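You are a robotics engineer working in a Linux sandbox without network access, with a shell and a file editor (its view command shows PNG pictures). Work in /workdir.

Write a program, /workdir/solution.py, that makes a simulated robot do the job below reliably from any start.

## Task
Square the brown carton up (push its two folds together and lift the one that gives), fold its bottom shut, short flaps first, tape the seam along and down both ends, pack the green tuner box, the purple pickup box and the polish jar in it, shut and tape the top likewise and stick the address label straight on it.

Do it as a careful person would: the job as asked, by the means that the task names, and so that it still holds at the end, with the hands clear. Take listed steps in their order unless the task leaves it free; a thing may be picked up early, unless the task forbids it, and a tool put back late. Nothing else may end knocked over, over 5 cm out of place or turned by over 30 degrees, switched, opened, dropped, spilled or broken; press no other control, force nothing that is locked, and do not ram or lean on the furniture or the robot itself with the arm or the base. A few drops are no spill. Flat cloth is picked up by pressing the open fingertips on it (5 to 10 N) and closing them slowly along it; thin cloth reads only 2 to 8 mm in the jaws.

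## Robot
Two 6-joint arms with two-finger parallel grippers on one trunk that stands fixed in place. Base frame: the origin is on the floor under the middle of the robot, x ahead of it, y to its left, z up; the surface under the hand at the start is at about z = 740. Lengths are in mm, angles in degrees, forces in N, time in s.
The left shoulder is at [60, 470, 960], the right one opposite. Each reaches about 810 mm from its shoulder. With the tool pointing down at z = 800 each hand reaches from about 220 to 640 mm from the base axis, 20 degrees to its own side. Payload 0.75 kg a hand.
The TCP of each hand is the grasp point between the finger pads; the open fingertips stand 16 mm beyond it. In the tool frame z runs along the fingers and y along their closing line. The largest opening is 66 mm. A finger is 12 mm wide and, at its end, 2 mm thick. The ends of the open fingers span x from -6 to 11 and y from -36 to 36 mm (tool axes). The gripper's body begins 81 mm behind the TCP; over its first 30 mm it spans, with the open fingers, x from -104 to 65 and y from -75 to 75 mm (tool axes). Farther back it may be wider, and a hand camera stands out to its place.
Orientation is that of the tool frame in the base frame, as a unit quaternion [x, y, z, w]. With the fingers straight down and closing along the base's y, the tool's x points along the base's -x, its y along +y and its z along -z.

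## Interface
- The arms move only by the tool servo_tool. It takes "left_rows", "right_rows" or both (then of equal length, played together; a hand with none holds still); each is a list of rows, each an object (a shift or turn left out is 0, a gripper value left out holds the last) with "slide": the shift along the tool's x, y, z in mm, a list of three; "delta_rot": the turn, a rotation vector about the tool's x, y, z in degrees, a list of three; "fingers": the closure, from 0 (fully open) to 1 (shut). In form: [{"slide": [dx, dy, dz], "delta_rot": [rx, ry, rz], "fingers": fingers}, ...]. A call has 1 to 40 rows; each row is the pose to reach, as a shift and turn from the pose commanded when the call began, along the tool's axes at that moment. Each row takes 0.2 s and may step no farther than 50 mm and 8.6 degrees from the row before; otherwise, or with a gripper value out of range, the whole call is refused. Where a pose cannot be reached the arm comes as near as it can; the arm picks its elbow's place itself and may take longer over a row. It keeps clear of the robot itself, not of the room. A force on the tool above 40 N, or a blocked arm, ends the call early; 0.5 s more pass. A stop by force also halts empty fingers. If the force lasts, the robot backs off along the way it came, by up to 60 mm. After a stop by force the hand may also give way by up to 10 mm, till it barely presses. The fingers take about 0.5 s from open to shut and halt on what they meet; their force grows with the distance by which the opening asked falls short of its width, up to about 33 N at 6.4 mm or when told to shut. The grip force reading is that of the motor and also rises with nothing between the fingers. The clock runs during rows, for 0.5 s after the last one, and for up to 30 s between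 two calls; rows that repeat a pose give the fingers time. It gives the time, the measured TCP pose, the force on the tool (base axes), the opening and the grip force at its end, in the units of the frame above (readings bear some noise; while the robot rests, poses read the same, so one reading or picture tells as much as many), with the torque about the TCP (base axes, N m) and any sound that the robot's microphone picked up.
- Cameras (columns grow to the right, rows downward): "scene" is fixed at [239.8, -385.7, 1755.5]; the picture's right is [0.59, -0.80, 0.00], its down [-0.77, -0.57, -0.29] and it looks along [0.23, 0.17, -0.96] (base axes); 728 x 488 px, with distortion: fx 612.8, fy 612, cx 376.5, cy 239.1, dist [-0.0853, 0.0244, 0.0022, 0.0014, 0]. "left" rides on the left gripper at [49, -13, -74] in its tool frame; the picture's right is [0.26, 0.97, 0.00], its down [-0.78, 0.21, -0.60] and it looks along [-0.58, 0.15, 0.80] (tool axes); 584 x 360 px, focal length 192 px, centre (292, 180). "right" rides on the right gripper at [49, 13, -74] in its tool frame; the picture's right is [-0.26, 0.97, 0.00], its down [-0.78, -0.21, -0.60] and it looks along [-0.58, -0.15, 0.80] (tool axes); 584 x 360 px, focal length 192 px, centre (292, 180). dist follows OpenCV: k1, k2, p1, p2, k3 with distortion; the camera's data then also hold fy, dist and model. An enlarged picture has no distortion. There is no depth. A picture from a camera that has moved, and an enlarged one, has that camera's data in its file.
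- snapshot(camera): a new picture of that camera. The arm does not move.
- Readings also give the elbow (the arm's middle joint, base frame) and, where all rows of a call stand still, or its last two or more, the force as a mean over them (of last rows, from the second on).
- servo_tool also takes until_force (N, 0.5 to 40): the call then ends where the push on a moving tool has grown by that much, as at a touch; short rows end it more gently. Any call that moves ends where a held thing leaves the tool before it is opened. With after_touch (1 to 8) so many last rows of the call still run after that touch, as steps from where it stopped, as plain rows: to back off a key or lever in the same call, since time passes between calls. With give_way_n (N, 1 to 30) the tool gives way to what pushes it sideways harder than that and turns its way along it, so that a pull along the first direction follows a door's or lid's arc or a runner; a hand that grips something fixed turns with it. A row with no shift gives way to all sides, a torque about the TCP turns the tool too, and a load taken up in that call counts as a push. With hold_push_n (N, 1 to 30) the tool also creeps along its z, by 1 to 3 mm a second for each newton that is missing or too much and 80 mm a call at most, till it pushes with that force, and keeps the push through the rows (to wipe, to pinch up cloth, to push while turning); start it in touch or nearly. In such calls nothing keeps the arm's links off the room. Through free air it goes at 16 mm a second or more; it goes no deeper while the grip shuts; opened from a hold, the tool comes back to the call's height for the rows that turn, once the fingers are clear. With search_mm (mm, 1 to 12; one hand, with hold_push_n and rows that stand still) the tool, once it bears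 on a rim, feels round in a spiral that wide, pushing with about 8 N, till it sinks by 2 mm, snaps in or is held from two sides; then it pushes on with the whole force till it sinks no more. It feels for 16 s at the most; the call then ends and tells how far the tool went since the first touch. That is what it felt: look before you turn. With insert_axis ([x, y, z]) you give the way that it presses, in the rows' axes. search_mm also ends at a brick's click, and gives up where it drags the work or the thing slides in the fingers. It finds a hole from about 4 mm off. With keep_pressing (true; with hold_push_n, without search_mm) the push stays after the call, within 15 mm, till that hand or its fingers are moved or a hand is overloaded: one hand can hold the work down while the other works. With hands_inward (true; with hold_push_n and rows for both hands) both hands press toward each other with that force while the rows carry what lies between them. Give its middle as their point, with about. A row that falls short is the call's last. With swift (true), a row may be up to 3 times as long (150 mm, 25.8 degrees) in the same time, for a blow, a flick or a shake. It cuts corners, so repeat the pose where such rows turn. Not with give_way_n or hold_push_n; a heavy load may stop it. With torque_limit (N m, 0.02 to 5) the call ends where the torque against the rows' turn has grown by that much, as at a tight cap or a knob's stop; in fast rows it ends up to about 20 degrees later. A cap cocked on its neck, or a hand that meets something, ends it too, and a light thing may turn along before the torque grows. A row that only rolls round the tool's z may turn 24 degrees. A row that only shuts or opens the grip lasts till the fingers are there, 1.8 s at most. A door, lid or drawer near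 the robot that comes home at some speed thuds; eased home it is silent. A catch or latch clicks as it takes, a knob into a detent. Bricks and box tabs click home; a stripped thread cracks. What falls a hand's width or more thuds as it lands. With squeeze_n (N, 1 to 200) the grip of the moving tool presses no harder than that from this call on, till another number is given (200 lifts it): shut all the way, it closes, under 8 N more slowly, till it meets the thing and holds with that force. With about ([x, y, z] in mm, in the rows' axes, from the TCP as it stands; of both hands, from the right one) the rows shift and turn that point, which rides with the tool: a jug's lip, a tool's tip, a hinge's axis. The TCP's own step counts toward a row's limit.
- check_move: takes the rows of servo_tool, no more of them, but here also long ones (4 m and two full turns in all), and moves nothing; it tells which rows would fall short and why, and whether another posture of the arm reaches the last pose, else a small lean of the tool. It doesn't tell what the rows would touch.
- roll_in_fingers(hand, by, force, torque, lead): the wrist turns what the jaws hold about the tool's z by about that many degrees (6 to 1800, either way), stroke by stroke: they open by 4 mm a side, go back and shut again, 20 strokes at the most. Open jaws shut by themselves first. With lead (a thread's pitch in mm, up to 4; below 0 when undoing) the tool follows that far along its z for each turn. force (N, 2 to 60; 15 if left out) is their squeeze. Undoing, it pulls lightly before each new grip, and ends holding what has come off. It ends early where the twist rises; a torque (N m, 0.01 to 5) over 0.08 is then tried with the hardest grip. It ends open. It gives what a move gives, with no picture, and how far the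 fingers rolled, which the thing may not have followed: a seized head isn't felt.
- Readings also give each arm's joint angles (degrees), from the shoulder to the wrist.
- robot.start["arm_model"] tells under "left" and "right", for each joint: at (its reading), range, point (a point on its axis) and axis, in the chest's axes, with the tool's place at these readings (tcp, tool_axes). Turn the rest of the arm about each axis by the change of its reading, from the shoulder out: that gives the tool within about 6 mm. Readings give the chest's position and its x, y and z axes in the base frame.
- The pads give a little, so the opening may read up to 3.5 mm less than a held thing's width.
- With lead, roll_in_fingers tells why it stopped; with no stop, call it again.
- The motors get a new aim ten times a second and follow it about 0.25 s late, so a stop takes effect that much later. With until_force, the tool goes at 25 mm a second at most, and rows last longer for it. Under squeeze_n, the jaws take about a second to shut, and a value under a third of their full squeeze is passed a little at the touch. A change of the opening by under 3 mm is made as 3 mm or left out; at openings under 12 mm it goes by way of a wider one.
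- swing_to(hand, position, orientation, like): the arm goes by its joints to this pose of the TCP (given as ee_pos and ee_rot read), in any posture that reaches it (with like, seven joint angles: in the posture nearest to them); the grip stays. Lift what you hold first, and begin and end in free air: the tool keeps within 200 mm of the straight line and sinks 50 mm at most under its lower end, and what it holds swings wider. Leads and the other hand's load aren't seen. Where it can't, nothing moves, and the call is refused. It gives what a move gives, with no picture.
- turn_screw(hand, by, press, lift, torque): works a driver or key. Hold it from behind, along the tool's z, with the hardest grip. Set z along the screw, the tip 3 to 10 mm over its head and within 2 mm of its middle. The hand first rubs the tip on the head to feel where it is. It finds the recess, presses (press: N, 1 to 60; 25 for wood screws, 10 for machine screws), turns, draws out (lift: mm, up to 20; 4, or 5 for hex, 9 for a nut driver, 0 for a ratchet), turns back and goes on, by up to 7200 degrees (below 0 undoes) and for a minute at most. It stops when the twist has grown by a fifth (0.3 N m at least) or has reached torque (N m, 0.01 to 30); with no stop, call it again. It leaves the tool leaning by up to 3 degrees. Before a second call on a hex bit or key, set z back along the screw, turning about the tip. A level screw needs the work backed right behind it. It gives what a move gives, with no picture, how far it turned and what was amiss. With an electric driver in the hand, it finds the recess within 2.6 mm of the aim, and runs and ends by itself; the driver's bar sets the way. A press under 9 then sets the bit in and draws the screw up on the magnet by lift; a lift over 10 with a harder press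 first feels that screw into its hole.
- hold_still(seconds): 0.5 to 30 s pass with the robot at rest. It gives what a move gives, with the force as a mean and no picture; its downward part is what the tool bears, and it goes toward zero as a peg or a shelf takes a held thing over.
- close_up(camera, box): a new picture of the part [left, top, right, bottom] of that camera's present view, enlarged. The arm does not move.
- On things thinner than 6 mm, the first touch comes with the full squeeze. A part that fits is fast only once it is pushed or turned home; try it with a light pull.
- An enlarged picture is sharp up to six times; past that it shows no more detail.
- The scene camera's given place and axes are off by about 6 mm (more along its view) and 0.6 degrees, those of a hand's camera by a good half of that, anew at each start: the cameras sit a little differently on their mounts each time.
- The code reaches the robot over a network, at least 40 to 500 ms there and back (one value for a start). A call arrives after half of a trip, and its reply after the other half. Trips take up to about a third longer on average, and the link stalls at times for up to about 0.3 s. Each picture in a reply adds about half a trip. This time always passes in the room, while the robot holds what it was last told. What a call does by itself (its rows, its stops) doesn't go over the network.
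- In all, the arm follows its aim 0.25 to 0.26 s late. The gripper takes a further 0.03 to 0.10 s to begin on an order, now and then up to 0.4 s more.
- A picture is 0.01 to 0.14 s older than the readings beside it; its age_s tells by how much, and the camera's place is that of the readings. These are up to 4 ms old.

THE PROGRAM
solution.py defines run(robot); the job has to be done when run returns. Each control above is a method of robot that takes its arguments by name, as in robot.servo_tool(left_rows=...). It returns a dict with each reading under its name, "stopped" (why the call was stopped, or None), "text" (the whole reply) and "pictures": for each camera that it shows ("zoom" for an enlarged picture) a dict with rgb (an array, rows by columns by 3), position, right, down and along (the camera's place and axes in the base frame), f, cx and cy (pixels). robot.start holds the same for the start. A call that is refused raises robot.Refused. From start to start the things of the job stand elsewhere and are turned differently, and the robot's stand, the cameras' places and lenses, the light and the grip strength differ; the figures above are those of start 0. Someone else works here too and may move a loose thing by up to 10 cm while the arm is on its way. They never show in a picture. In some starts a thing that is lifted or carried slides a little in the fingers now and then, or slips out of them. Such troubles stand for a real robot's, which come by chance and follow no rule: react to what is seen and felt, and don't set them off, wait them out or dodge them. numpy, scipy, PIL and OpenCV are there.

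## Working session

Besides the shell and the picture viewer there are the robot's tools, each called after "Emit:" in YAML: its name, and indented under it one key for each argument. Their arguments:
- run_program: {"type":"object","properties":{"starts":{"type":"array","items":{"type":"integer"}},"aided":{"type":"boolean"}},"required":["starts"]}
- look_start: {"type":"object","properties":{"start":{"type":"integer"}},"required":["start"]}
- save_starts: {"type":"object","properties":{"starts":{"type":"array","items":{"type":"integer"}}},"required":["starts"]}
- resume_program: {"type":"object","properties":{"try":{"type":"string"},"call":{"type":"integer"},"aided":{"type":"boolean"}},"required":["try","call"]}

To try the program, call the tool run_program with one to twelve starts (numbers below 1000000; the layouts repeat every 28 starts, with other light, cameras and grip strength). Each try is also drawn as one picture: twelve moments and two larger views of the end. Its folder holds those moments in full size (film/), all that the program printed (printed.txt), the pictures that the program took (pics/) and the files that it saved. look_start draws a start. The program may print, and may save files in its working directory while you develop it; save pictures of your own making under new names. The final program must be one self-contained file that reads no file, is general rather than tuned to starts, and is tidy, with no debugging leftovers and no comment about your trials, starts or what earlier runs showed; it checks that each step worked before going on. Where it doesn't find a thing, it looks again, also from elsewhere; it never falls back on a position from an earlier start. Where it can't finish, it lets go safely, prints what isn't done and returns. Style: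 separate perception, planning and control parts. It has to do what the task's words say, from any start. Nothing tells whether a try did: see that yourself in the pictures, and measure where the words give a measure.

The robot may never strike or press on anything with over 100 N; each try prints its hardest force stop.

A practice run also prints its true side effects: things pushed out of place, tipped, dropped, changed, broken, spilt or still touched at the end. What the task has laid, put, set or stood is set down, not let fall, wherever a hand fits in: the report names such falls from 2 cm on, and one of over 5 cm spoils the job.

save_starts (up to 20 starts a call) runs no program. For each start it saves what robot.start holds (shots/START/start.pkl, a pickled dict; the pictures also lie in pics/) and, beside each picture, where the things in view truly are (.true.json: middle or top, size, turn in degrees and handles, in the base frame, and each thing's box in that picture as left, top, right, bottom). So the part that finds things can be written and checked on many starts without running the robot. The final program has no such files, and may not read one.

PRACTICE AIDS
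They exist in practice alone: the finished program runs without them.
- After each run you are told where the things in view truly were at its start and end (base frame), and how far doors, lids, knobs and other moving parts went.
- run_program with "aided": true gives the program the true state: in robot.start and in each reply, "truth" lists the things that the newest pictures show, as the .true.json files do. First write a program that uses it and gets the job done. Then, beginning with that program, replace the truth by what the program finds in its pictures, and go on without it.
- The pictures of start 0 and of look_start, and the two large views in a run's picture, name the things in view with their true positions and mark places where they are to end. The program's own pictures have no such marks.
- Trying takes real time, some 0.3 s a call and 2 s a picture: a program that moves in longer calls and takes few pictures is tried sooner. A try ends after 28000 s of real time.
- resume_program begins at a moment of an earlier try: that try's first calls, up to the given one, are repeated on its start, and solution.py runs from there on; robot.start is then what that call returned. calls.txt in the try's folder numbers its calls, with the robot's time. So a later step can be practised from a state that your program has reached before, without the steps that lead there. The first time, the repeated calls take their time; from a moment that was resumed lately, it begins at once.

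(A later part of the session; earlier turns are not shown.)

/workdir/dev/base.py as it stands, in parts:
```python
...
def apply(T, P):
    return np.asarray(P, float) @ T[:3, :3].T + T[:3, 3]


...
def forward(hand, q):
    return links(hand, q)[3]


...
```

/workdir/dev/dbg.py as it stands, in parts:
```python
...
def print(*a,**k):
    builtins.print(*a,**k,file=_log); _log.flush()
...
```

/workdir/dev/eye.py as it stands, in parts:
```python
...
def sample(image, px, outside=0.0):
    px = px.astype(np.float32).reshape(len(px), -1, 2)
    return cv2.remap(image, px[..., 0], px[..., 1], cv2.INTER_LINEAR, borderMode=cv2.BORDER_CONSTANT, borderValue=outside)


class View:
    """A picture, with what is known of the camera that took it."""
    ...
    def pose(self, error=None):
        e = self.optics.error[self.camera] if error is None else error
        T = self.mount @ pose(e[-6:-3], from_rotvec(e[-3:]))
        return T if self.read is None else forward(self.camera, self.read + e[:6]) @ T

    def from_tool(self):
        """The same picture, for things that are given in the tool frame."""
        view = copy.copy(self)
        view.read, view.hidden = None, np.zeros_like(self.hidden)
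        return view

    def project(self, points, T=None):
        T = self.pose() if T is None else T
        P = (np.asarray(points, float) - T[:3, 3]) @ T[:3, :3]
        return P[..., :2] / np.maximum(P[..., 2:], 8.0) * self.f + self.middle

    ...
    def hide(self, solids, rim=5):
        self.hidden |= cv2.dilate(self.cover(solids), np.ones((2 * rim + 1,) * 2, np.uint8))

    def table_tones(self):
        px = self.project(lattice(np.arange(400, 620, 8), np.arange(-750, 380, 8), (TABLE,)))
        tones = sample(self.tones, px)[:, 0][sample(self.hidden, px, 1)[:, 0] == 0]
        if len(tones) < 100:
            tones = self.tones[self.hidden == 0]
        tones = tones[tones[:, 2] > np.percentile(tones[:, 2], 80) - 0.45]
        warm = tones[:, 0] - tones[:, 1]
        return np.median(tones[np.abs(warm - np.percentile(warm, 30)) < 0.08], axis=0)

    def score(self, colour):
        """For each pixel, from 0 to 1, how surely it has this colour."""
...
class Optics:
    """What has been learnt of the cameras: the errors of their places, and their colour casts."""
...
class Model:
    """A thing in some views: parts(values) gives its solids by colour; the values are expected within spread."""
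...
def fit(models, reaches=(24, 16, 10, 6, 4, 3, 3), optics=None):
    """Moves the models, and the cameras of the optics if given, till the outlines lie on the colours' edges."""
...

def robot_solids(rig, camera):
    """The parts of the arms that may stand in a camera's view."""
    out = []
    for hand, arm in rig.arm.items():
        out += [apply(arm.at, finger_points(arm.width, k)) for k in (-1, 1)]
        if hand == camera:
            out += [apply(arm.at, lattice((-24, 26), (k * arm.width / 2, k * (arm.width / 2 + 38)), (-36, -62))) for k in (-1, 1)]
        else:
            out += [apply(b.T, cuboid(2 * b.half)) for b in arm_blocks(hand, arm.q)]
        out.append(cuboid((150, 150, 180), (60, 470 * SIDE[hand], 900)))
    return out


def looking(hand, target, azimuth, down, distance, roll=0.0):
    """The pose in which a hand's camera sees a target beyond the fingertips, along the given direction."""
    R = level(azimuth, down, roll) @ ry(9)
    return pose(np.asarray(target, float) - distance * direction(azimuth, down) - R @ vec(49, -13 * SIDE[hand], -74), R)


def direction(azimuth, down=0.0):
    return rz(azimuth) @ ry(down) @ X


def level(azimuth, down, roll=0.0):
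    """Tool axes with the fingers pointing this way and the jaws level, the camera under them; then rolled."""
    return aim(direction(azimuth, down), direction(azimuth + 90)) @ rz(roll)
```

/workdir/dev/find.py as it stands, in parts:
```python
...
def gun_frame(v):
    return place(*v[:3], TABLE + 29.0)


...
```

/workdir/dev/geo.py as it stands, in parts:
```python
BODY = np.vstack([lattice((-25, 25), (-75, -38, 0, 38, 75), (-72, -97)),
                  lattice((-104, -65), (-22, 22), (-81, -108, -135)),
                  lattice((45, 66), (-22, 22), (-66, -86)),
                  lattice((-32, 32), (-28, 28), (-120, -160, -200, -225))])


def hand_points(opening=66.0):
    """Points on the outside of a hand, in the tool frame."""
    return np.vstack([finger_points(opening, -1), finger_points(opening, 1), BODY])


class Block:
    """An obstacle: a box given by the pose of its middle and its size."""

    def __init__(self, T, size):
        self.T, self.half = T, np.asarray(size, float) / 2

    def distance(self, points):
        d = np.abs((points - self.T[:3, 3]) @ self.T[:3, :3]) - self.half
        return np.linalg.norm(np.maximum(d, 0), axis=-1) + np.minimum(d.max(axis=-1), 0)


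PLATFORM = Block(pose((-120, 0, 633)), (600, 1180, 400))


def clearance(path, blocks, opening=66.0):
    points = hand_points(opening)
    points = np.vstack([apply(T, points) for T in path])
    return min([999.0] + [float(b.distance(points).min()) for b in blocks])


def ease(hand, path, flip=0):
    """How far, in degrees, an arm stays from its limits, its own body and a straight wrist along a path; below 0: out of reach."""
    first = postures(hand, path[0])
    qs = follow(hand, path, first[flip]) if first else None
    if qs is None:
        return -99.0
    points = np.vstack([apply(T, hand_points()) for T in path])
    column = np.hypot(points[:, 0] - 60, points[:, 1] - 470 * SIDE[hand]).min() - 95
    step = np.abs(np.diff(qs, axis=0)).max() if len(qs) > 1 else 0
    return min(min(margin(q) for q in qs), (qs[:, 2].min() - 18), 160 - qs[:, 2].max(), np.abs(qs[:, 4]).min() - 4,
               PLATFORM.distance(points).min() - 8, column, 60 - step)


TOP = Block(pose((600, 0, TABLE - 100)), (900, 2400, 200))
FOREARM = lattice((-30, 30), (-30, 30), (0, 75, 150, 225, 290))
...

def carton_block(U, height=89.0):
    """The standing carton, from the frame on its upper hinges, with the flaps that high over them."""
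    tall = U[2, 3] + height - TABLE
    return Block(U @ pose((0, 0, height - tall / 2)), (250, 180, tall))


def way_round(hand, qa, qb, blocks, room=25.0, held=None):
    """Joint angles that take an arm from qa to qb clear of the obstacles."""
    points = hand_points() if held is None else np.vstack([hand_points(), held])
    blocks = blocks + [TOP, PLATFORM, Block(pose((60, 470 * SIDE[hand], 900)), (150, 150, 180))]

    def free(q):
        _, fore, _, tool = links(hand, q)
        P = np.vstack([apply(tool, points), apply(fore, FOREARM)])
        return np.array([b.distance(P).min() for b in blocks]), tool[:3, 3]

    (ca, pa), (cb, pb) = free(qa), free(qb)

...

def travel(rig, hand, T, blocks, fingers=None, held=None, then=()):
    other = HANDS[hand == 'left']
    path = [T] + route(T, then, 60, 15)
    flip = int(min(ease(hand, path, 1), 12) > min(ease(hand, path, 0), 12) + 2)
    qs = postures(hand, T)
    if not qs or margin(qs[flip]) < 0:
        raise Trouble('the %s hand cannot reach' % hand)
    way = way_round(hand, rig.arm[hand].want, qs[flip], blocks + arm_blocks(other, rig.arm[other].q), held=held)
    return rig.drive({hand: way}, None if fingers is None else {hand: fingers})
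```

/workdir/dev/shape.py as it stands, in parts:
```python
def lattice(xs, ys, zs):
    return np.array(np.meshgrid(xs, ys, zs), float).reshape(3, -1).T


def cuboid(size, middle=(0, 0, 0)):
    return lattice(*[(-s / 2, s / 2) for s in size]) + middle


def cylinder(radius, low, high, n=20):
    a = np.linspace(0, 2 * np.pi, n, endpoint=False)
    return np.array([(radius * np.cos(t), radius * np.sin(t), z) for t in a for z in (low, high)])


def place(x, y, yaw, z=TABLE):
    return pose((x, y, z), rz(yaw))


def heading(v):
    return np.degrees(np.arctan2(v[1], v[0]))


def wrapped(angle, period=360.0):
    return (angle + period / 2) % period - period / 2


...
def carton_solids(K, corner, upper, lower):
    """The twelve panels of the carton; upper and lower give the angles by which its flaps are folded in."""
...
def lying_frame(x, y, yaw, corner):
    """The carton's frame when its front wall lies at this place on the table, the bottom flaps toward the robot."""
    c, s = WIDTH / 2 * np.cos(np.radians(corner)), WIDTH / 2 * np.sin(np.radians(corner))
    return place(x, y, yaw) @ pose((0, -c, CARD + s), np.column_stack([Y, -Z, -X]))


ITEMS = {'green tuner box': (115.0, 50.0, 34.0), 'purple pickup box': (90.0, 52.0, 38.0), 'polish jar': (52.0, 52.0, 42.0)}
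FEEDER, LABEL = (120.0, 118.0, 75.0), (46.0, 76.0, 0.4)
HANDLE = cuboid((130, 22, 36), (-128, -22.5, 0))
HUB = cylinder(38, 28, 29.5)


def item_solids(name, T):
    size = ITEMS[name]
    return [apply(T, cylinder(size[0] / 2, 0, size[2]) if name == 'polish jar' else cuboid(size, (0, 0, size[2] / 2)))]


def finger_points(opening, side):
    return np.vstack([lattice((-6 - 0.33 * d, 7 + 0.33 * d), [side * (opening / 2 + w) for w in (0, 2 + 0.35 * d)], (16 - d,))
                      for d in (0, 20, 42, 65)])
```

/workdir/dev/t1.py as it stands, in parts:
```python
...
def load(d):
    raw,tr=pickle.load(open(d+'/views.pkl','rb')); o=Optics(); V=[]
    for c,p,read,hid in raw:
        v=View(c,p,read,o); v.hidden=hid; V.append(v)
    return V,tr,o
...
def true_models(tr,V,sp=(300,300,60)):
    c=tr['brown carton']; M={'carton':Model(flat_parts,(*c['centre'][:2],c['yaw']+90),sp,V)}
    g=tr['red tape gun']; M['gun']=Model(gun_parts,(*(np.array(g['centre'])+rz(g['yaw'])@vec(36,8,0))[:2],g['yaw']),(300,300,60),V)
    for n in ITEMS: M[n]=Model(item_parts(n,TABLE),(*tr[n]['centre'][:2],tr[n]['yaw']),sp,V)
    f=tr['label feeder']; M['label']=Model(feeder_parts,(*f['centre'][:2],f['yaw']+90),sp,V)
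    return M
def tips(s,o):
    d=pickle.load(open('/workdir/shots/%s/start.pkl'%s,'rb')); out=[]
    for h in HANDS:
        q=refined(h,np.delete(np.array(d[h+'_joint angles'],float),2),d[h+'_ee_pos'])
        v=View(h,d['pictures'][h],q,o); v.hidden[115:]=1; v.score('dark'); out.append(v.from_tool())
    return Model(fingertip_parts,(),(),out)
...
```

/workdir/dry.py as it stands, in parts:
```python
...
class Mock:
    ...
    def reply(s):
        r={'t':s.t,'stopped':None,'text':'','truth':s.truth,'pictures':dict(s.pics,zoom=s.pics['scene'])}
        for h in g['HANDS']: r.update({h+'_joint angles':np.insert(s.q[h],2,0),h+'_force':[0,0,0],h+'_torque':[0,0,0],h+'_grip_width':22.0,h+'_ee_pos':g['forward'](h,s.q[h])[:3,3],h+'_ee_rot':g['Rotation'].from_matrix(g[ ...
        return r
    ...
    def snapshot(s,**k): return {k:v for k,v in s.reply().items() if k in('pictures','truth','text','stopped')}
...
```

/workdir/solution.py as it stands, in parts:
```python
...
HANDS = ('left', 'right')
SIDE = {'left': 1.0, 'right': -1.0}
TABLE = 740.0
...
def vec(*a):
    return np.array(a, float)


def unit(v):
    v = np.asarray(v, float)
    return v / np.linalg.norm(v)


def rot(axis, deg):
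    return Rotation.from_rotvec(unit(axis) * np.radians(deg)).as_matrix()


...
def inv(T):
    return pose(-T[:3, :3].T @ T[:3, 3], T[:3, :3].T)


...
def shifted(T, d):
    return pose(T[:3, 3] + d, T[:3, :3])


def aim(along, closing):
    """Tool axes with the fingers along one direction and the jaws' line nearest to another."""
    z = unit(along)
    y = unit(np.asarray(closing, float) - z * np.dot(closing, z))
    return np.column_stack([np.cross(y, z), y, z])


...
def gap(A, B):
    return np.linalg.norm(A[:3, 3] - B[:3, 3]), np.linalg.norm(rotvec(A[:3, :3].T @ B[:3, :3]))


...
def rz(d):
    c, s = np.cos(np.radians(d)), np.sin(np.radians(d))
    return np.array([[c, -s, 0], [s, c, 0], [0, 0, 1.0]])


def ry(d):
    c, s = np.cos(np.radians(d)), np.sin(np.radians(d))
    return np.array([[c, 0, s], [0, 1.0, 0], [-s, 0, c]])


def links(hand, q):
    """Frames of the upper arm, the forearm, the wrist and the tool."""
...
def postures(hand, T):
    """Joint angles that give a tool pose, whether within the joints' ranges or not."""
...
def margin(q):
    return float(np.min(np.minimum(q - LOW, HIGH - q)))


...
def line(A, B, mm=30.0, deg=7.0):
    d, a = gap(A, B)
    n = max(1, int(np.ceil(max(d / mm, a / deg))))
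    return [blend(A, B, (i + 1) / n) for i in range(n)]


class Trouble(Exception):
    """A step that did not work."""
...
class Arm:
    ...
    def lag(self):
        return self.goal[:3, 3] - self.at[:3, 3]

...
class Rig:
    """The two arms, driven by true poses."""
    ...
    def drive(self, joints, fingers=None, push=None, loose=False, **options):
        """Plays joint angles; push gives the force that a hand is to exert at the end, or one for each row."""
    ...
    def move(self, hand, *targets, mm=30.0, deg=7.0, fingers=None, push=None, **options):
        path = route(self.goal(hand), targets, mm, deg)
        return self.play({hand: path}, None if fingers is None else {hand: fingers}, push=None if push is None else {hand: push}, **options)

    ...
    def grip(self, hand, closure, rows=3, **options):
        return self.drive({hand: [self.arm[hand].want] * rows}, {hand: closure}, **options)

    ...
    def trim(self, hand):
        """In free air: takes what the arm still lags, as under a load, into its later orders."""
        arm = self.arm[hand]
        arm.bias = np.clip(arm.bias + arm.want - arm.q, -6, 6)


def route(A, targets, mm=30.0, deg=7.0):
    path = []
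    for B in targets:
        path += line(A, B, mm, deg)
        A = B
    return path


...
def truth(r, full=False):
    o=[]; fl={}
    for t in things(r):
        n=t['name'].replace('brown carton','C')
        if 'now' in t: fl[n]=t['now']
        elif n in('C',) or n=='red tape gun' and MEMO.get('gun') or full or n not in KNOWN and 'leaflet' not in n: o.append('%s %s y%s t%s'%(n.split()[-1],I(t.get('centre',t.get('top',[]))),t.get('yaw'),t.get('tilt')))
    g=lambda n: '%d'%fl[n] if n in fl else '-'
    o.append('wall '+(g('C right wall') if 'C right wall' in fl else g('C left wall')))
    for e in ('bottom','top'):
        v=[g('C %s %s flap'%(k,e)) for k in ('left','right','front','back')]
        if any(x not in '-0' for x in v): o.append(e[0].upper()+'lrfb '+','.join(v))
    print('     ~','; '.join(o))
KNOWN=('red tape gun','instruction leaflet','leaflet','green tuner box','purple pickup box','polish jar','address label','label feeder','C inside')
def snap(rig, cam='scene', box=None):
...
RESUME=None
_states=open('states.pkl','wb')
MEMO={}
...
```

View /workdir/runs/050_start26/pics/006_scene.png

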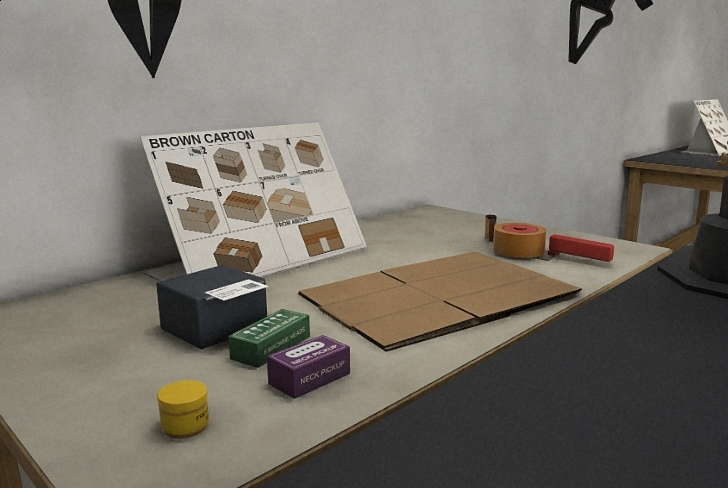

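```bash
cd /workdir; cat > dev/t5.py <<'E'
exec(open('/workdir/dev/t1.py').read().split("if __name__")[0])
import json,glob
D=[]
for s in '4 18 26 9'.split():
    V,tr,o=load('/workdir/runs/050_start'+s); M=true_models(tr,V,(.3,.3,.3)); [v.score('brown') for v in V]; F=tips(s,o)
    fit([F],(12,12,8,8,6,4),o); fit([F]*4+[M['carton']],(24,16,10,6,4),o); fit([F]*4+[m for k,m in M.items() if k!='gun'],(6,4,3,3),o)
    g=M['gun'].expected
    def parts(v,g=g):
        T=gun_frame(g); return {'red':[apply(T,lattice(v[0:2],v[2:4],v[4:6]))],'brown':[apply(T,cylinder(v[8],v[9],v[10],28)+(v[6],v[7],0))]}
    m=Model(parts,(-193,-63,-33.5,-11.5,-18,18,0,0,50,-26,26),[10]*11,V); fit([m]); print(s,m.values,m.agreement)
    q=[v for v in V if v.camera=='right']
    P=np.vstack([apply(forward(v.camera,v.read),hand_points()) for v in V if v.read is not None]).reshape(12,-1,3)
print(np.c_[P[...,0].max(1),P[...,2].min(1)].T)
for s in range(28):
    T={}
    for f in glob.glob('/workdir/shots/%d/pics/*.true.json'%s):
        for t in json.load(open(f))['things']: T[t['name']]=t
    for n in ITEMS:
        if n in T:
            d=np.array(T[n]['centre'][:2])-(60,470)
            if np.hypot(*d)>570: print(s,n[:5],'%.0f %.0f'%(np.hypot(*d),wrapped(T[n]['yaw']-heading(d),180)),end='; ')
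E
python3 dev/t5.py
```

```text
4 [-185.4  -59.8  -34.3  -16.3  -15.4   13.7    0.6    2.    52.4  -24.1   24.8] 0.8604954367666232
18 [-188.4  -60.   -33.2  -15.4  -14.5   14.8   -0.7    4.3   52.8  -21.7   26.1] 0.9111498257839721
26 [-190.1  -62.5  -31.3  -14.1  -12.4   17.1   -0.6    1.7   52.   -23.5   25.7] 0.8907692307692308
9 [-191.9  -60.7  -35.6  -18.7  -14.1   14.8   -0.3    0.9   54.1  -20.6   23. ] 0.8317901234567902
[[ 406.4  327.8  425.3  433.8  337.5  247.4  543.2  416.6  365.6  313.   389.3  383.8]
 [1103.6 1122.4 1144.1 1060.9 1034.1 1044.3 1072.6 1104.6 1001.7  995.8 1071.5 1096.6]]
1 green 605 -82; 2 green 601 -43; 3 purpl 603 -37; 7 polis 582 69; 10 green 611 36; 17 green 614 81; 20 green 580 -17; 20 purpl 587 -30; 22 purpl 571 69; 26 green 663 -30; 26 purpl 575 -39; 
```

```bash
cd /workdir; python3 - <<'E'
s=open('dev/shape.py').read()
s=s.replace("""HANDLE = cuboid((130, 22, 36), (-128, -22.5, 0))
HUB = cylinder(38, 28, 29.5)
""","""HANDLE = cuboid((129, 18, 29), (-125, -24, 0))
ROLL = cylinder(52.5, -23, 25, 24) + (0, 1.5, 0)
ROLLER = vec(105.7, -62.3, 0)
GUN = np.vstack([cylinder(54, -29, 29, 8), lattice((94, 118), (-74, -38), (-29, 29)), lattice((-193, -130), (-33, -11), (-18, 18))])
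""")
s=s.replace("""    return np.vstack([lattice((-6 - 0.33 * d, 7 + 0.33 * d), [side * (opening / 2 + w) for w in (0, 2 + 0.35 * d)], (16 - d,))
                      for d in (0, 20, 42, 65)])""","""    return np.vstack([lattice((-3 - 0.25 * d, 11 + 0.24 * d), [side * (opening / 2 + w) for w in (0, 2 + 0.36 * d)], (16 - d,))
                      for d in (0, 20, 42, 65)])""")
s+='''

BODY = np.vstack([lattice((-25, 25), (-75, -38, 0, 38, 75), (-72, -97)),
                  lattice((-104, -65), (-22, 22), (-81, -108, -135)),
                  lattice((45, 66), (-22, 22), (-66, -86)),
                  lattice((-32, 32), (-28, 28), (-120, -160, -200, -225))])
FOREARM = lattice((-30, 30), (-30, 30), (0, 75, 150, 225, 290))


def hand_points(opening=66.0):
    """Points on the outside of a hand, in the tool frame."""
    return np.vstack([finger_points(opening, -1), finger_points(opening, 1), BODY])


class Block:
    """An obstacle: a box given by the pose of its middle and its size."""

    def __init__(self, T, size):
        self.T, self.half = T, np.asarray(size, float) / 2

    def distance(self, points):
        d = np.abs((points - self.T[:3, 3]) @ self.T[:3, :3]) - self.half
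        return np.linalg.norm(np.maximum(d, 0), axis=-1) + np.minimum(d.max(axis=-1), 0)

    @property
    def corners(self):
        return apply(self.T, cuboid(2 * self.half))


def standing_block(T, size):
    return Block(T @ pose((0, 0, size[2] / 2)), size)


SHELF = 833.0
PLATFORM = Block(pose((-120, 0, SHELF - 200)), (600, 1180, 400))
TOP = Block(pose((600, 0, TABLE - 100)), (900, 2400, 200))


def column(hand):
    return Block(pose((60, 470 * SIDE[hand], 900)), (150, 150, 180))


def arm_blocks(hand, q):
    upper, fore, _, tool = links(hand, q)
    return [Block(upper @ pose((15, 0, 150)), (110, 80, 380)), Block(fore @ pose((0, 0, 150)), (70, 75, 340)),
            Block(tool @ pose((-19, 0, -105)), (172, 50, 75)), Block(tool @ pose((0, 0, -85)), (52, 152, 30)),
            Block(tool @ pose((0, 0, -28)), (44, 100, 88)), Block(tool @ pose((0, 0, -165)), (66, 60, 130))]


def direction(azimuth, down=0.0):
    return rz(azimuth) @ ry(down) @ X


def level(azimuth, down, roll=0.0):
    """Tool axes with the fingers pointing this way and the jaws level, the camera under them; then rolled."""
    return aim(direction(azimuth, down), direction(azimuth + 90)) @ rz(roll)


def leaning(way, angle):
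    """The direction that leans from straight down toward a level direction by this angle."""
    return -Z * np.cos(np.radians(angle)) + unit(way) * np.sin(np.radians(angle))
'''
open('dev/shape.py','w').write(s)

s=open('dev/eye.py').read()
s=s[:s.index("def robot_solids")].rstrip()+'\n'
s=s.replace("""    def table_tones(self):""","""    def hide_robot(self, solids):
        \"\"\"Hides the dark pixels where these solids may be.\"\"\"
        self.hide(solids, 9)
        maybe, self.hidden = self.hidden, self.hidden.copy()
        dark = cv2.dilate((self.score('dark') > 0.5).astype(np.uint8), np.ones((5, 5), np.uint8))
        self.hidden = maybe & dark

    def table_tones(self):""")
open('dev/eye.py','w').write(s)

s=open('dev/geo.py').read()
s=s[s.index("def clearance"):]
a=s.index("TOP = Block"); b=s.index("def carton_block")
s=s[:a]+s[b:]
s=s.replace("""[TOP, PLATFORM, Block(pose((60, 470 * SIDE[hand], 900)), (150, 150, 180))]""","[TOP, PLATFORM, column(hand)]")
s=s.replace("""    column = np.hypot(points[:, 0] - 60, points[:, 1] - 470 * SIDE[hand]).min() - 95
""","""    own = np.hypot(points[:, 0] - 60, points[:, 1] - 470 * SIDE[hand]).min() - 95
""").replace("- 8, column, 60","- 8, own, 60")
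s=s[:s.index("def travel")]+'''def looking(hand, target, azimuth, down, distance, roll=0.0):
    """The pose in which a hand's camera sees a target beyond the fingertips, along the given direction."""
    R = level(azimuth, down, roll) @ ry(9)
    return pose(np.asarray(target, float) - distance * direction(azimuth, down) - R @ vec(49, -13 * SIDE[hand], -74), R)


def bearing(hand, point):
    return heading(np.asarray(point)[:2] - (60, 470 * SIDE[hand]))


def best(options, merit, what):
    """The option of the highest merit, which has to be above zero."""
    value, option = max(((merit(o), o) for o in options), key=lambda pair: pair[0], default=(-1, None))
    if value <= 0:
        raise Trouble('no way to %s' % what)
    return option
'''
open('dev/geo.py','w').write(s)
E
cat > dev/find.py <<'E'
def fingertip_parts(_):
    """The ends of the open fingers, in the tool frame."""
    return {'dark': [np.vstack([lattice((-1 - 0.16 * d, 10.4 + 0.223 * d), [k * (33 + w) for w in (0, 0.6 + 0.38 * d)], (15.1 - d,))
                                for d in (0, 36)]) for k in (-1, 1)]}


class Thing:
    """A thing on a level surface: its solids by colour, patches that give it away from above, and how it may be turned.

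    A patch is (colour, height, size, middle); values are x, y and the turn of the thing's frame.
    """

    def __init__(self, name, solids, patches, turns, box):
        self.name, self.solids, self.patches, self.turns, self.box = name, solids, patches, turns, box
        self.values, self.z = None, TABLE

    @property
    def frame(self):
        return place(*self.values, self.z)

    @property
    def block(self):
        return standing_block(self.frame @ pose((*self.box[1], 0)), self.box[0])

    def parts(self, values):
        return {colour: [apply(place(*values, self.z), s) for s in solids] for colour, solids in self.solids.items()}


def packed_thing(name):
    size = ITEMS[name]
    return Thing(name, {name: item_solids(name, pose())}, [(name, size[2] / 2, np.add(size[:2], 6), (0, 0))],
                 (0,) if name == 'polish jar' else range(0, 180, 10), (size, (0, 0)))


def things_of_the_job():
    flat = carton_solids(lying_frame(0, 0, 0, 2.0), 2.0, (0,) * 4, (0,) * 4)
    things = [Thing('flat carton', {'brown': [s - TABLE * Z for s in flat]}, [('brown', 8, (274, 412), (0, -85))],
                    range(-40, 41, 5), ((274, 414, 14), (0, -85))),
              Thing('tape gun', {'red': [HANDLE + 29 * Z], 'brown': [ROLL + 29 * Z]},
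                    [('red', 35, (129, 26), (-125, -24)), ('brown', 35, (96, 96), (0, 0))], range(-70, 71, 7), ((315, 130, 58), (-37, -10))),
              Thing('label feeder', {'white': [cuboid(LABEL, (-60, 0, FEEDER[2]))]},
                    [('white', FEEDER[2], LABEL[:2], (-60, 0)), ('dark', 50, (110, 120), (10, 0))], range(-60, 61, 8), ((146, 120, 76), (-12, 0)))]
    return {t.name: t for t in things + [packed_thing(name) for name in ITEMS]}


def search(views, thing, middle, reach, cell=4.0):
    """Where, within reach of the middle, the views best show the thing's patches; and how well, up to 1."""
    half = int(np.ceil(max(np.hypot(*(np.abs(m) + np.divide(s, 2))) for _, _, s, m in thing.patches) / cell)) + 5
    xs, ys = (c + cell * np.arange(-half - int(r / cell), half + int(r / cell) + 1) for c, r in zip(middle, np.broadcast_to(reach, 2)))
    grid = np.dstack(np.meshgrid(xs, ys, indexing='ij'))
    maps = []
    for colour, height, _, _ in thing.patches:
        points = np.dstack([grid, np.full(grid.shape[:2], thing.z + height)])
        total, weight = np.zeros((2, *grid.shape[:2]), np.float32)
        for view in views:
            px = view.project(points)
            seen = sample(view.hidden, px, 1) == 0
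            total += seen * (2 * sample(view.score(colour), px) - 1)
            weight += seen
        maps.append(total / (weight + 0.05))
    local, found = cell * np.dstack(np.meshgrid(*[np.arange(-half, half + 1)] * 2, indexing='ij')), []
    for turn in thing.turns:
        match = 0
        for evidence, (_, _, size, centre) in zip(maps, thing.patches):
            out = (np.abs(local @ rz(turn)[:2, :2] - centre) - np.divide(size, 2)).max(2)
            inside, ring = out < 0, (out > 2) & (out < 18)
            match = match + cv2.matchTemplate(evidence, (inside / inside.sum() - ring / ring.sum()).astype(np.float32), cv2.TM_CCORR)
        i, j = np.unravel_index(np.argmax(match), match.shape)
        found.append((float(match[i, j]) / 2 / len(maps), xs[i + half], ys[j + half], turn))
    quality, *values = max(found)
    return np.array(values, float), quality


def locate(views, thing, middle, reach):
    """Finds a thing near the middle and notes its place; tells whether it did."""
    values, quality = search(views, thing, middle, reach)
    if quality < 0.3:
        return False
    model = Model(thing.parts, values, (20, 20, 20 if len(thing.turns) > 1 else 0.01), views)
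    fit([model], (12, 8, 5, 4, 3, 3))
    if model.agreement < 0.4 or model.seen < 15:
        return False
    thing.values = model.values
    return True


class Sight:
    """Takes pictures, and learns from the first ones how far the cameras and the joints' readings are off."""

    def __init__(self, rig):
        self.rig, self.optics = rig, Optics()

    def view(self, camera):
        rig, solids = self.rig, []
        picture = rig.robot.snapshot(camera=camera)['pictures'][camera]
        view = View(camera, picture, rig.arm[camera].read if camera in HANDS else None, self.optics)
        for hand, arm in rig.arm.items():
            solids += [column(hand).corners]
            if hand == camera:
                solids += [apply(arm.at, np.vstack([finger_points(arm.width, k), lattice((-26, 28), [k * (arm.width / 2 + w) for w in (0, 40)], (-36, -64))]))
                           for k in (-1, 1)]
            else:
                solids += [b.corners for b in arm_blocks(hand, arm.q)]
        view.hide_robot(solids)
        if camera in HANDS:
            view.hidden[300:] = 1
        return view

    def calibrate(self, things, views, open_views, reaches):
        """Fits the things' places, the cameras' errors and the joints' offsets together."""
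        fingers = Model(fingertip_parts, (), (), [v.from_tool() for v in open_views])
        fit([fingers], (12, 12, 8, 8, 6, 4), self.optics)
        models = [Model(t.parts, t.values, (200, 200, 40), views) for t in things]
        fit([fingers] + models, reaches, self.optics)
        for thing, model in zip(things, models):
            thing.values = model.values
        for hand, arm in self.rig.arm.items():
            arm.want = arm.want - arm.offset + self.optics.error[hand][:6]
            arm.offset = self.optics.error[hand][:6].copy()
        return models[0].agreement
E
cat > dev/plan.py <<'E'
def grasps_of(name):
    """Tool poses on a thing that is to be packed, in its frame, each with what speaks against it."""
    jar = name == 'polish jar'
    return [(pose((0, 0, 26 + 0.3 * abs(lean)), rz(turn) @ ry(tilt) @ rot(X, lean) @ aim(-Z, Y)), abs(tilt) / 8 + abs(lean) / 2)
            for turn in range(0, 360, 20 if jar else 180) for tilt in (-30, -15, 0, 15, 30) for lean in ((0,) if jar else (-12, -6, 0, 6, 12))]


def above(T, height=105.0):
    """The pose from which a hand comes down to a grasp."""
    return shifted(T, height * unit(Z - T[:3, 2]))


def pick_merit(hand, T, blocks):
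    return min(ease(hand, [above(T), T]), 20) + 20 + min(1.5 * clearance(line(above(T), T), blocks) - 12, 0)
E
cat > dev/job.py <<'E'
OVERVIEWS = {'left': [((440, 150), -30, 65, 480), ((430, -230), -75, 48, 600), ((430, -230), -50, 45, 520, -50),
                      ((430, -230), -100, 42, 570, 40), ((430, -230), -75, 45, 520, 150), ((430, -120), -50, 65, 480, -110)],
             'right': [((430, -230), 20, 60, 520), ((430, -230), 75, 45, 520), ((430, -230), -15, 48, 480, -20),
                       ((430, -230), 40, 75, 470, -60), ((430, -230), 50, 52, 470, 140), ((440, -560), -10, 65, 480)]}
REGIONS = {'flat carton': ((430, -140), (200, 220)), 'tape gun': ((480, -570), (220, 260)), 'label feeder': ((570, 110), (220, 230))}
STORE = ((-95, 0), (0, 0), (90, 0))


class Job:
    """The steps of the job, and what is known between them."""

    def __init__(self, robot):
        self.rig = Rig(robot)
        self.sight = Sight(self.rig)
        self.things = things_of_the_job()
        self.fixed = [Block(pose((600, 0, 780)), (900, 2400, 100)), Block(pose((760, -150, 880)), (400, 700, 280))]
        self.held = dict.fromkeys(HANDS)

    def blocks(self, *without):
        return self.fixed + [t.block for name, t in self.things.items() if t.values is not None and name not in without]

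    def travel(self, hand, T, fingers=None, then=(), without=()):
        """Takes a hand round the obstacles to a pose from which it can go on through the poses in then."""
        rig, other = self.rig, HANDS[hand == 'left']
        path = [T] + route(T, then, 60, 15)
        flip = int(min(ease(hand, path, 1), 12) > min(ease(hand, path, 0), 12) + 2)
        qs = postures(hand, T)
        if not qs or margin(qs[flip]) < 0:
            raise Trouble('the %s hand cannot reach' % hand)
        blocks = self.blocks(*without) + arm_blocks(other, rig.arm[other].q)
        rig.drive({hand: way_round(hand, rig.arm[hand].want, qs[flip], blocks, held=self.held[hand])},
                  None if fingers is None else {hand: fingers})

    def rest(self, hand):
        self.travel(hand, pose((290, 430 * SIDE[hand], 1010), level(0, 90)))

    def look_at(self, hand, point, distance=330.0, turn=0.0):
        """A picture of a point, from as steeply above as the arm can."""
        blocks = self.blocks()
        options = [(looking(hand, point, bearing(hand, point) + turn + t, down, d), abs(down - 62) / 4 + abs(t) / 6 + (d - distance) / 25)
                   for t in (0, -20, 20) for down in (75, 62, 50, 40) for d in distance + vec(0, 70, 150, 250)]
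        T, _ = best(options, lambda o: min(ease(hand, o[:1]), 15) + 25 - o[1] - 100 * (clearance(o[:1], blocks) < 30), 'look')
        self.travel(hand, T)
        return self.sight.view(hand)

    def look_for(self, hand, thing, middle, reach):
        """Looks for a thing from several sides."""
        views = []
        for turn, distance in ((0, 380), (35, 420), (-35, 420), (0, 520)):
            views += [self.look_at(hand, (*middle, thing.z), distance, turn)]
            if locate(views[-1:], thing, middle, reach) or locate(views + [self.sight.view('scene')], thing, middle, reach):
                return
        raise Trouble('the %s is not to be seen' % thing.name)

    def survey(self):
        """Finds the things, and with them how far the arms' readings are off."""
        views, carton = [], self.things['flat carton']
        for i in range(len(OVERVIEWS['left'])):
            for hand in HANDS:
                point, *way = OVERVIEWS[hand][i]
                self.travel(hand, looking(hand, (*point, TABLE), *way), fingers=float(i not in (0, 5)))
            views += [self.sight.view(camera) for camera in HANDS + ('scene',) * (i in (0, 5))]
        open_views = views[:2] + views[-3:-1]
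        carton.values, _ = search(views, carton, *REGIONS[carton.name])
        if self.sight.calibrate([carton], views, open_views, (40, 30, 24, 16, 10, 6, 4)) < 0.6:
            raise Trouble('the flat carton is not to be seen')
        regions = {name: REGIONS.get(name, ((410, 130), (220, 260))) for name in self.things if name != carton.name}
        found = [self.things[name] for name, region in regions.items() if locate(views, self.things[name], *region)]
        self.sight.calibrate([carton] + found, views, open_views, (6, 4, 3, 3))
        for name, region in regions.items():
            if self.things[name].values is None:
                self.look_for('right' if name == 'tape gun' else 'left', self.things[name], *region)
        self.fixed = [standing_block(carton.frame @ pose((390, -30, 0)), (300, 640, 275))]

    def pick(self, hand, thing, options):
        """Takes up a thing that is to be packed, by one of the grasps offered; gives the grasp."""
        rig = self.rig
        for _ in range(6):
            blocks = self.blocks(thing.name)
            before = thing.frame
            grasp, _ = best(options(), lambda g: pick_merit(hand, before @ g[0], blocks) - g[1], 'reach the ' + thing.name)
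            self.travel(hand, above(before @ grasp), 0, [before @ grasp])
            if not locate([self.sight.view(hand)], thing, thing.values[:2], 25):
                self.look_for(hand, thing, thing.values[:2], 150)
                continue
            if len(thing.turns) > 1:
                thing.values[2] = heading(before[:, 0]) + wrapped(thing.values[2] - heading(before[:, 0]), 180)
            if gap(before, thing.frame)[0] > 20 or gap(before, thing.frame)[1] > 15:
                continue
            T = thing.frame @ grasp
            rig.move(hand, above(T, 45), mm=20)
            rig.move(hand, T, mm=12)
            if not rig.reply['stopped'] and rig.arm[hand].lag[2] > -8:
                rig.grip(hand, 1)
                rig.move(hand, above(T, 60), mm=15)
                if abs(rig.arm[hand].width - ITEMS[thing.name][1]) < 7:
                    return grasp
                rig.move(hand, T, mm=15)
                rig.grip(hand, 0)
            rig.move(hand, above(T))
        raise Trouble('the %s could not be taken up' % thing.name)

    def put(self, hand, thing, T):
        """Sets the held thing down from above and lets go."""
        rig = self.rig
        rig.trim(hand)
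        rig.move(hand, shifted(T, 12 * Z), mm=20)
        rig.move(hand, shifted(T, -2 * Z), mm=5)
        rig.grip(hand, 0)
        rig.arm[hand].bias[:] = 0
        self.held[hand] = None

    def clear_table(self):
        """Sets the things that are to be packed on the robot's platform, where both hands reach them."""
        rig, waiting = self.rig, list(ITEMS)
        for spot in STORE:
            room = {name: max(pick_merit('left', self.things[name].frame @ g, self.blocks(name)) - cost for g, cost in grasps_of(name))
                    for name in waiting}
            thing = self.things[max(room, key=room.get)]
            grasp = self.pick('left', thing, lambda: grasps_of(thing.name))
            self.held['left'] = apply(inv(grasp), cuboid(ITEMS[thing.name], (0, 0, 20)))
            upright = pose(grasp[:3, 3], aim(grasp[:3, 2] - grasp[:3, 1] * (grasp[2, 2] * grasp[2, 1]) * 0, grasp[:3, 1] * (1, 1, 0)))
            turns = [t - heading(grasp[:3, 1]) for t in (0, 180)]
            turn = best(turns, lambda t: ease('left', [place(*spot, t, SHELF) @ upright]) + 10, 'reach the platform')
            T = place(*spot, turn, SHELF) @ upright
            self.travel('left', shifted(T, 60 * Z), then=[T], without=[thing.name])
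            self.put('left', thing, T)
            rig.move('left', above(T))
            thing.values, thing.z = vec(*spot, turn), SHELF
            waiting.remove(thing.name)
E
cat > dev/dbg.py <<'E'
import pickle, time, sys, builtins, base64, traceback
np.set_printoptions(precision=1, suppress=True, linewidth=200)
_log=open('log.txt','w')
def print(*a,**k):
    builtins.print(*a,**k,file=_log); _log.flush()
def I(v): return ','.join('%d'%round(x) for x in v)
RESUME=None; STAGES=[]; TRUTH={}; JOB=None; VERBOSE=False
_states=open('states.pkl','wb')
class Proxy:
    def __init__(s,robot): s._r=robot; s.start=robot.start; s.n=0
    def __getattr__(s,k):
        f=getattr(s._r,k)
        def g(*a,**kw):
            r=f(*a,**kw); s.n+=1
            t=r.get('truth',[]); t=t if isinstance(t,list) else t.get('things',[])
            for x in t: TRUTH[x['name'].replace('brown carton ','').replace(' flap','')]=dict(x,n=s.n)
            if r.get('stopped'): print('   !%d %s'%(s.n,r['stopped'][:110]))
            for l in r['text'].split('\n'):
                if l.startswith('heard'): print('   ',s.n,l[:60])
            return r
        return g
def truth(tag='',fresh=True,cam='scene'):
    n0=JOB.rig.robot.n-6
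    if fresh: JOB.rig.robot.snapshot(camera=cam)
    T={k:t for k,t in TRUTH.items() if t['n']>n0}; g=lambda n: '%d'%T[n]['now'] if n in T else '-'; o=[]
    if 'brown carton' in T: t=T['brown carton']; o.append('C %s y%s t%s'%(I(t['centre']),t.get('yaw'),t.get('tilt')))
    o.append('wall '+(g('right wall') if 'right wall' in T else g('left wall')))
    for e in ('bottom','top'):
        v=[g('%s %s'%(k,e)) for k in ('left','right','front','back')]
        if any(x not in '-0' for x in v): o.append(e[0].upper()+'lrfb '+','.join(v))
    print('     ~',tag,'; '.join(o))
def show(tag='',*hands):
    rig=JOB.rig; r=rig.reply; s='[%s] #%d t=%.0f'%(tag,rig.robot.n,r['t'])
    for h in hands or HANDS:
        A=rig.arm[h]
        s+=' | %s %s lag %s F %s w %.0f'%(h[0].upper(),I(apply(A.at,(0,0,16))),I(A.lag),I(A.force),A.width)+(' q '+I(A.q) if margin(A.q)<15 or A.q[2]<45 else '')
    print(s)
def zoom(P,half,cam='scene'):
    v=JOB.sight.view(cam); u=v.project(np.asarray(P,float)); T=v.pose(); h=max(30,half*v.f[0]/max(30,(P-T[:3,3])@T[:3,2])); H,W=v.rgb.shape[:2]; h=min(h,H/2); w=h*W/H
    x,y=np.clip(u[0],w,W-w),np.clip(u[1],h,H-h); JOB.rig.robot.close_up(camera=cam,box=[int(x-w),int(y-h),int(x+w),int(y+h)])
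TRUE={'tape gun':'red tape gun','flat carton':'brown carton'}
def err(t):
    x=TRUTH.get(TRUE.get(t.name,t.name))
    if x is None or t.values is None: return '?'
    p=np.array(x['centre'][:2],float); y=x['yaw']+(90 if t.name in('flat carton','label feeder') else 0)
    if t.name=='tape gun': p=p+(rz(y)@vec(36,8,0))[:2]
    return I([*(t.values[:2]-p),0 if 'jar' in t.name else wrapped(t.values[2]-y,180)])
_locate=locate
def locate(views,thing,middle,reach):
    ok=_locate(views,thing,middle,reach)
    if not ok or VERBOSE: print('   locate #%d'%JOB.rig.robot.n,thing.name,ok,err(thing))
    return ok
def dump(name):
    j=JOB; d={k:v for k,v in j.__dict__.items() if k not in('rig','sight','things')}
    import io
    st=dict(name=name,n=j.rig.robot.n,arms={h:a.__dict__ for h,a in j.rig.arm.items()},optics=j.sight.optics.__dict__,things={k:(t.values,t.z) for k,t in j.things.items()},job=freeze(d),truth=TRUTH)
    pickle.dump(st,_states); _states.flush()
def freeze(x):
    if isinstance(x,dict): return {k:freeze(v) for k,v in x.items()}
    if isinstance(x,list): return [freeze(v) for v in x]
    if type(x).__name__ in('Block','Carton'): return ('obj',type(x).__name__,x.__dict__)
    return x
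def thaw(x):
    if isinstance(x,dict): return {k:thaw(v) for k,v in x.items()}
    if isinstance(x,list): return [thaw(v) for v in x]
    if isinstance(x,tuple) and len(x)==3 and isinstance(x[0],str) and x[0]=='obj':
        o=object.__new__(globals()[x[1]]); o.__dict__.update(x[2]); return o
    return x
def restore(robot,st):
    global JOB
    JOB=j=Job(Proxy(robot))
    if st:
        for h in HANDS: j.rig.arm[h].__dict__.update(st['arms'][h])
        j.sight.optics.__dict__.update(st['optics']); j.__dict__.update(thaw(st['job'])); TRUTH.update(st['truth']); j.rig.robot.n=st['n']
        for k,(v,z) in st['things'].items(): j.things[k].values,j.things[k].z=v,z
    return j
def run(robot):
    j=restore(robot,pickle.loads(base64.b64decode(RESUME)) if RESUME else None)
    for name in STAGES:
        t=time.process_time()
        try: (globals()[name](j) if name.startswith('x_') else getattr(j,name)())
        except Exception as e:
            print('FAILED',name,'#%d'%j.rig.robot.n,repr(e),' < '.join('%s:%d'%(f.name,f.lineno) for f in traceback.extract_tb(e.__traceback__)[::-1][:5])); truth('end'); show('end')
            builtins.print('FAILED',name,repr(e))
            if hasattr(robot,'pics'): raise
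            return
        if name=='survey': print('  err',' '.join('%s %s'%(k[:5],err(t)) for k,t in j.things.items()),'|',j.rig.arm['left'].offset,j.rig.arm['right'].offset)
        truth('%s done #%d t=%.0f cpu %.0f:'%(name,j.rig.robot.n+1,j.rig.reply['t'],time.process_time()-t)); dump(name)
E
cat > mk.py <<'E'
#!/usr/bin/env python3
"""mk.py stage,stage,... [extra files] [@try_start:stage] [-v] -> solution.py"""
import sys,glob,pickle,base64
files='base shape eye find geo plan job dbg'.split(); res=None; tail=''
for a in sys.argv[2:]:
    if a.startswith('@'): res=a[1:].split(':')
    elif a=='-v': tail+='VERBOSE=True\n'
    else: files.append(a)
src='\n\n'.join(open('/workdir/dev/'+a+'.py').read() for a in files)+'\nSTAGES=%r\n'%sys.argv[1].split(',')+tail
if res:
    t,s=res[0].split('_'); d='/workdir/runs/%03d_start%s'%(int(t),s); best=None
    with open(d+'/states.pkl','rb') as f:
        try:
            while True:
                st=pickle.load(f)
                if st['name']==res[1]: best=st
        except EOFError: pass
    print('resume',d,'state n',best['n'],'first call',open(d+'/calls.txt').readline().strip())
    src+='RESUME=%r\n'%base64.b64encode(pickle.dumps(best))
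open('/workdir/solution.py','w').write(src)
compile(src,'solution.py','exec')
E
cat > lg.sh <<'E'
#!/bin/bash
# lg.sh [run number] [width]: logs of the last run
n=${1:-$(ls /workdir/runs | tail -1 | cut -c1-3)}
for d in /workdir/runs/${n}_*; do echo "== $(basename $d)"; cut -c1-${2:-200} $d/log.txt; grep -v -E '^$|^FAILED' $d/printed.txt | tail -3 | cut -c1-200; done
E
./mk.py survey,clear_table -v; python3 - <<'E'
import os,pickle,sys; os.chdir('/workdir/tmp')
exec(open('/workdir/solution.py').read()); from builtins import print
for s in '4 18 26 9'.split():
    raw,tr=pickle.load(open('/workdir/runs/050_start%s/views.pkl'%s,'rb')); o=Optics(); V=[]
    for c,p,read,hid in raw:
        v=View(c,p,read,o); v.hidden=hid; v.hide_robot([]) ; V.append(v)
    TRUTH.update(tr); T=things_of_the_job(); c=T['flat carton']; t0=time.time()
    c.values,q=search(V,c,*REGIONS[c.name]); print(s,'carton',err(c),q)
    m=Model(c.parts,c.values,(200,200,40),V); fit([m],(40,30,24,16,10,6,4),o); c.values=m.values; print(err(c),m.agreement)
    for n,t in T.items():
        if t is not c:
            r=REGIONS.get(n,((410,130),(220,260))); print('  ',n,'%.2f'%search(V,t,*r)[1],_locate(V,t,*r),err(t),end='')
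    print(time.time()-t0)
E
```

```text
4 carton -7,7,0 0.6007083058357239
6,-7,-1 0.987783595113438
   tape gun 0.43 True 1,-7,0   label feeder 0.49 True 12,-8,-1   green tuner box 0.63 True 10,-5,-2   purple pickup box 0.50 False ?   polish jar 0.56 True 13,-3,01.5956008434295654
18 carton 2,-4,-1 0.7048011422157288
-1,0,0 0.9010893246187364
   tape gun 0.37 True -2,1,1   label feeder 0.53 True 0,1,0   green tuner box 0.66 True 0,3,1   purple pickup box 0.50 True -2,2,0   polish jar 0.54 True 3,2,01.561311960220337
26 carton -3,8,-2 0.6818704009056091
-3,-2,-1 0.989501312335958
   tape gun 0.35 True -4,-2,1   label feeder 0.49 True -2,-1,-1   green tuner box 0.60 True 0,-2,1   purple pickup box 0.53 True -2,0,0   polish jar 0.55 True -2,0,01.518841028213501
9 carton 2,9,1 0.6426941156387329
-7,-2,0 0.9806671721000758
   tape gun 0.47 True -7,-3,0   label feeder 0.63 True -6,-1,0   green tuner box 0.77 True -7,-1,0   purple pickup box 0.54 True -6,-1,0   polish jar 0.63 True -7,-2,01.5317983627319336
```

```bash
cd /workdir; python3 - <<'E'
import os,pickle,sys; os.chdir('/workdir/tmp')
exec(open('/workdir/solution.py').read()); from builtins import print
s='4'
raw,tr=pickle.load(open('/workdir/runs/050_start%s/views.pkl'%s,'rb')); o=Optics(); V=[]
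for c,p,read,hid in raw:
    v=View(c,p,read,o); v.hidden=hid; v.hide_robot([]) ; V.append(v)
TRUTH.update(tr); T=things_of_the_job(); c=T['flat carton']
c.values,q=search(V,c,*REGIONS[c.name]); m=Model(c.parts,c.values,(200,200,40),V); fit([m],(40,30,24,16,10,6,4),o)
t=T['purple pickup box']; t.values,q=search(V,t,(410,130),(220,260)); print(err(t),t.values)
ims=[np.vstack([v.rgb[:200],np.dstack([(255*v.score(t.name)[:200]*(1-v.hidden[:200])).astype(np.uint8)]*3)]) for v in V if v.camera!='scene']
cv2.imwrite('m.jpg',np.hstack([ims[i] for i in (0,1,4)])[...,::-1])
E
```

```text
-10,8,-85 [322. 134.  70.]
```

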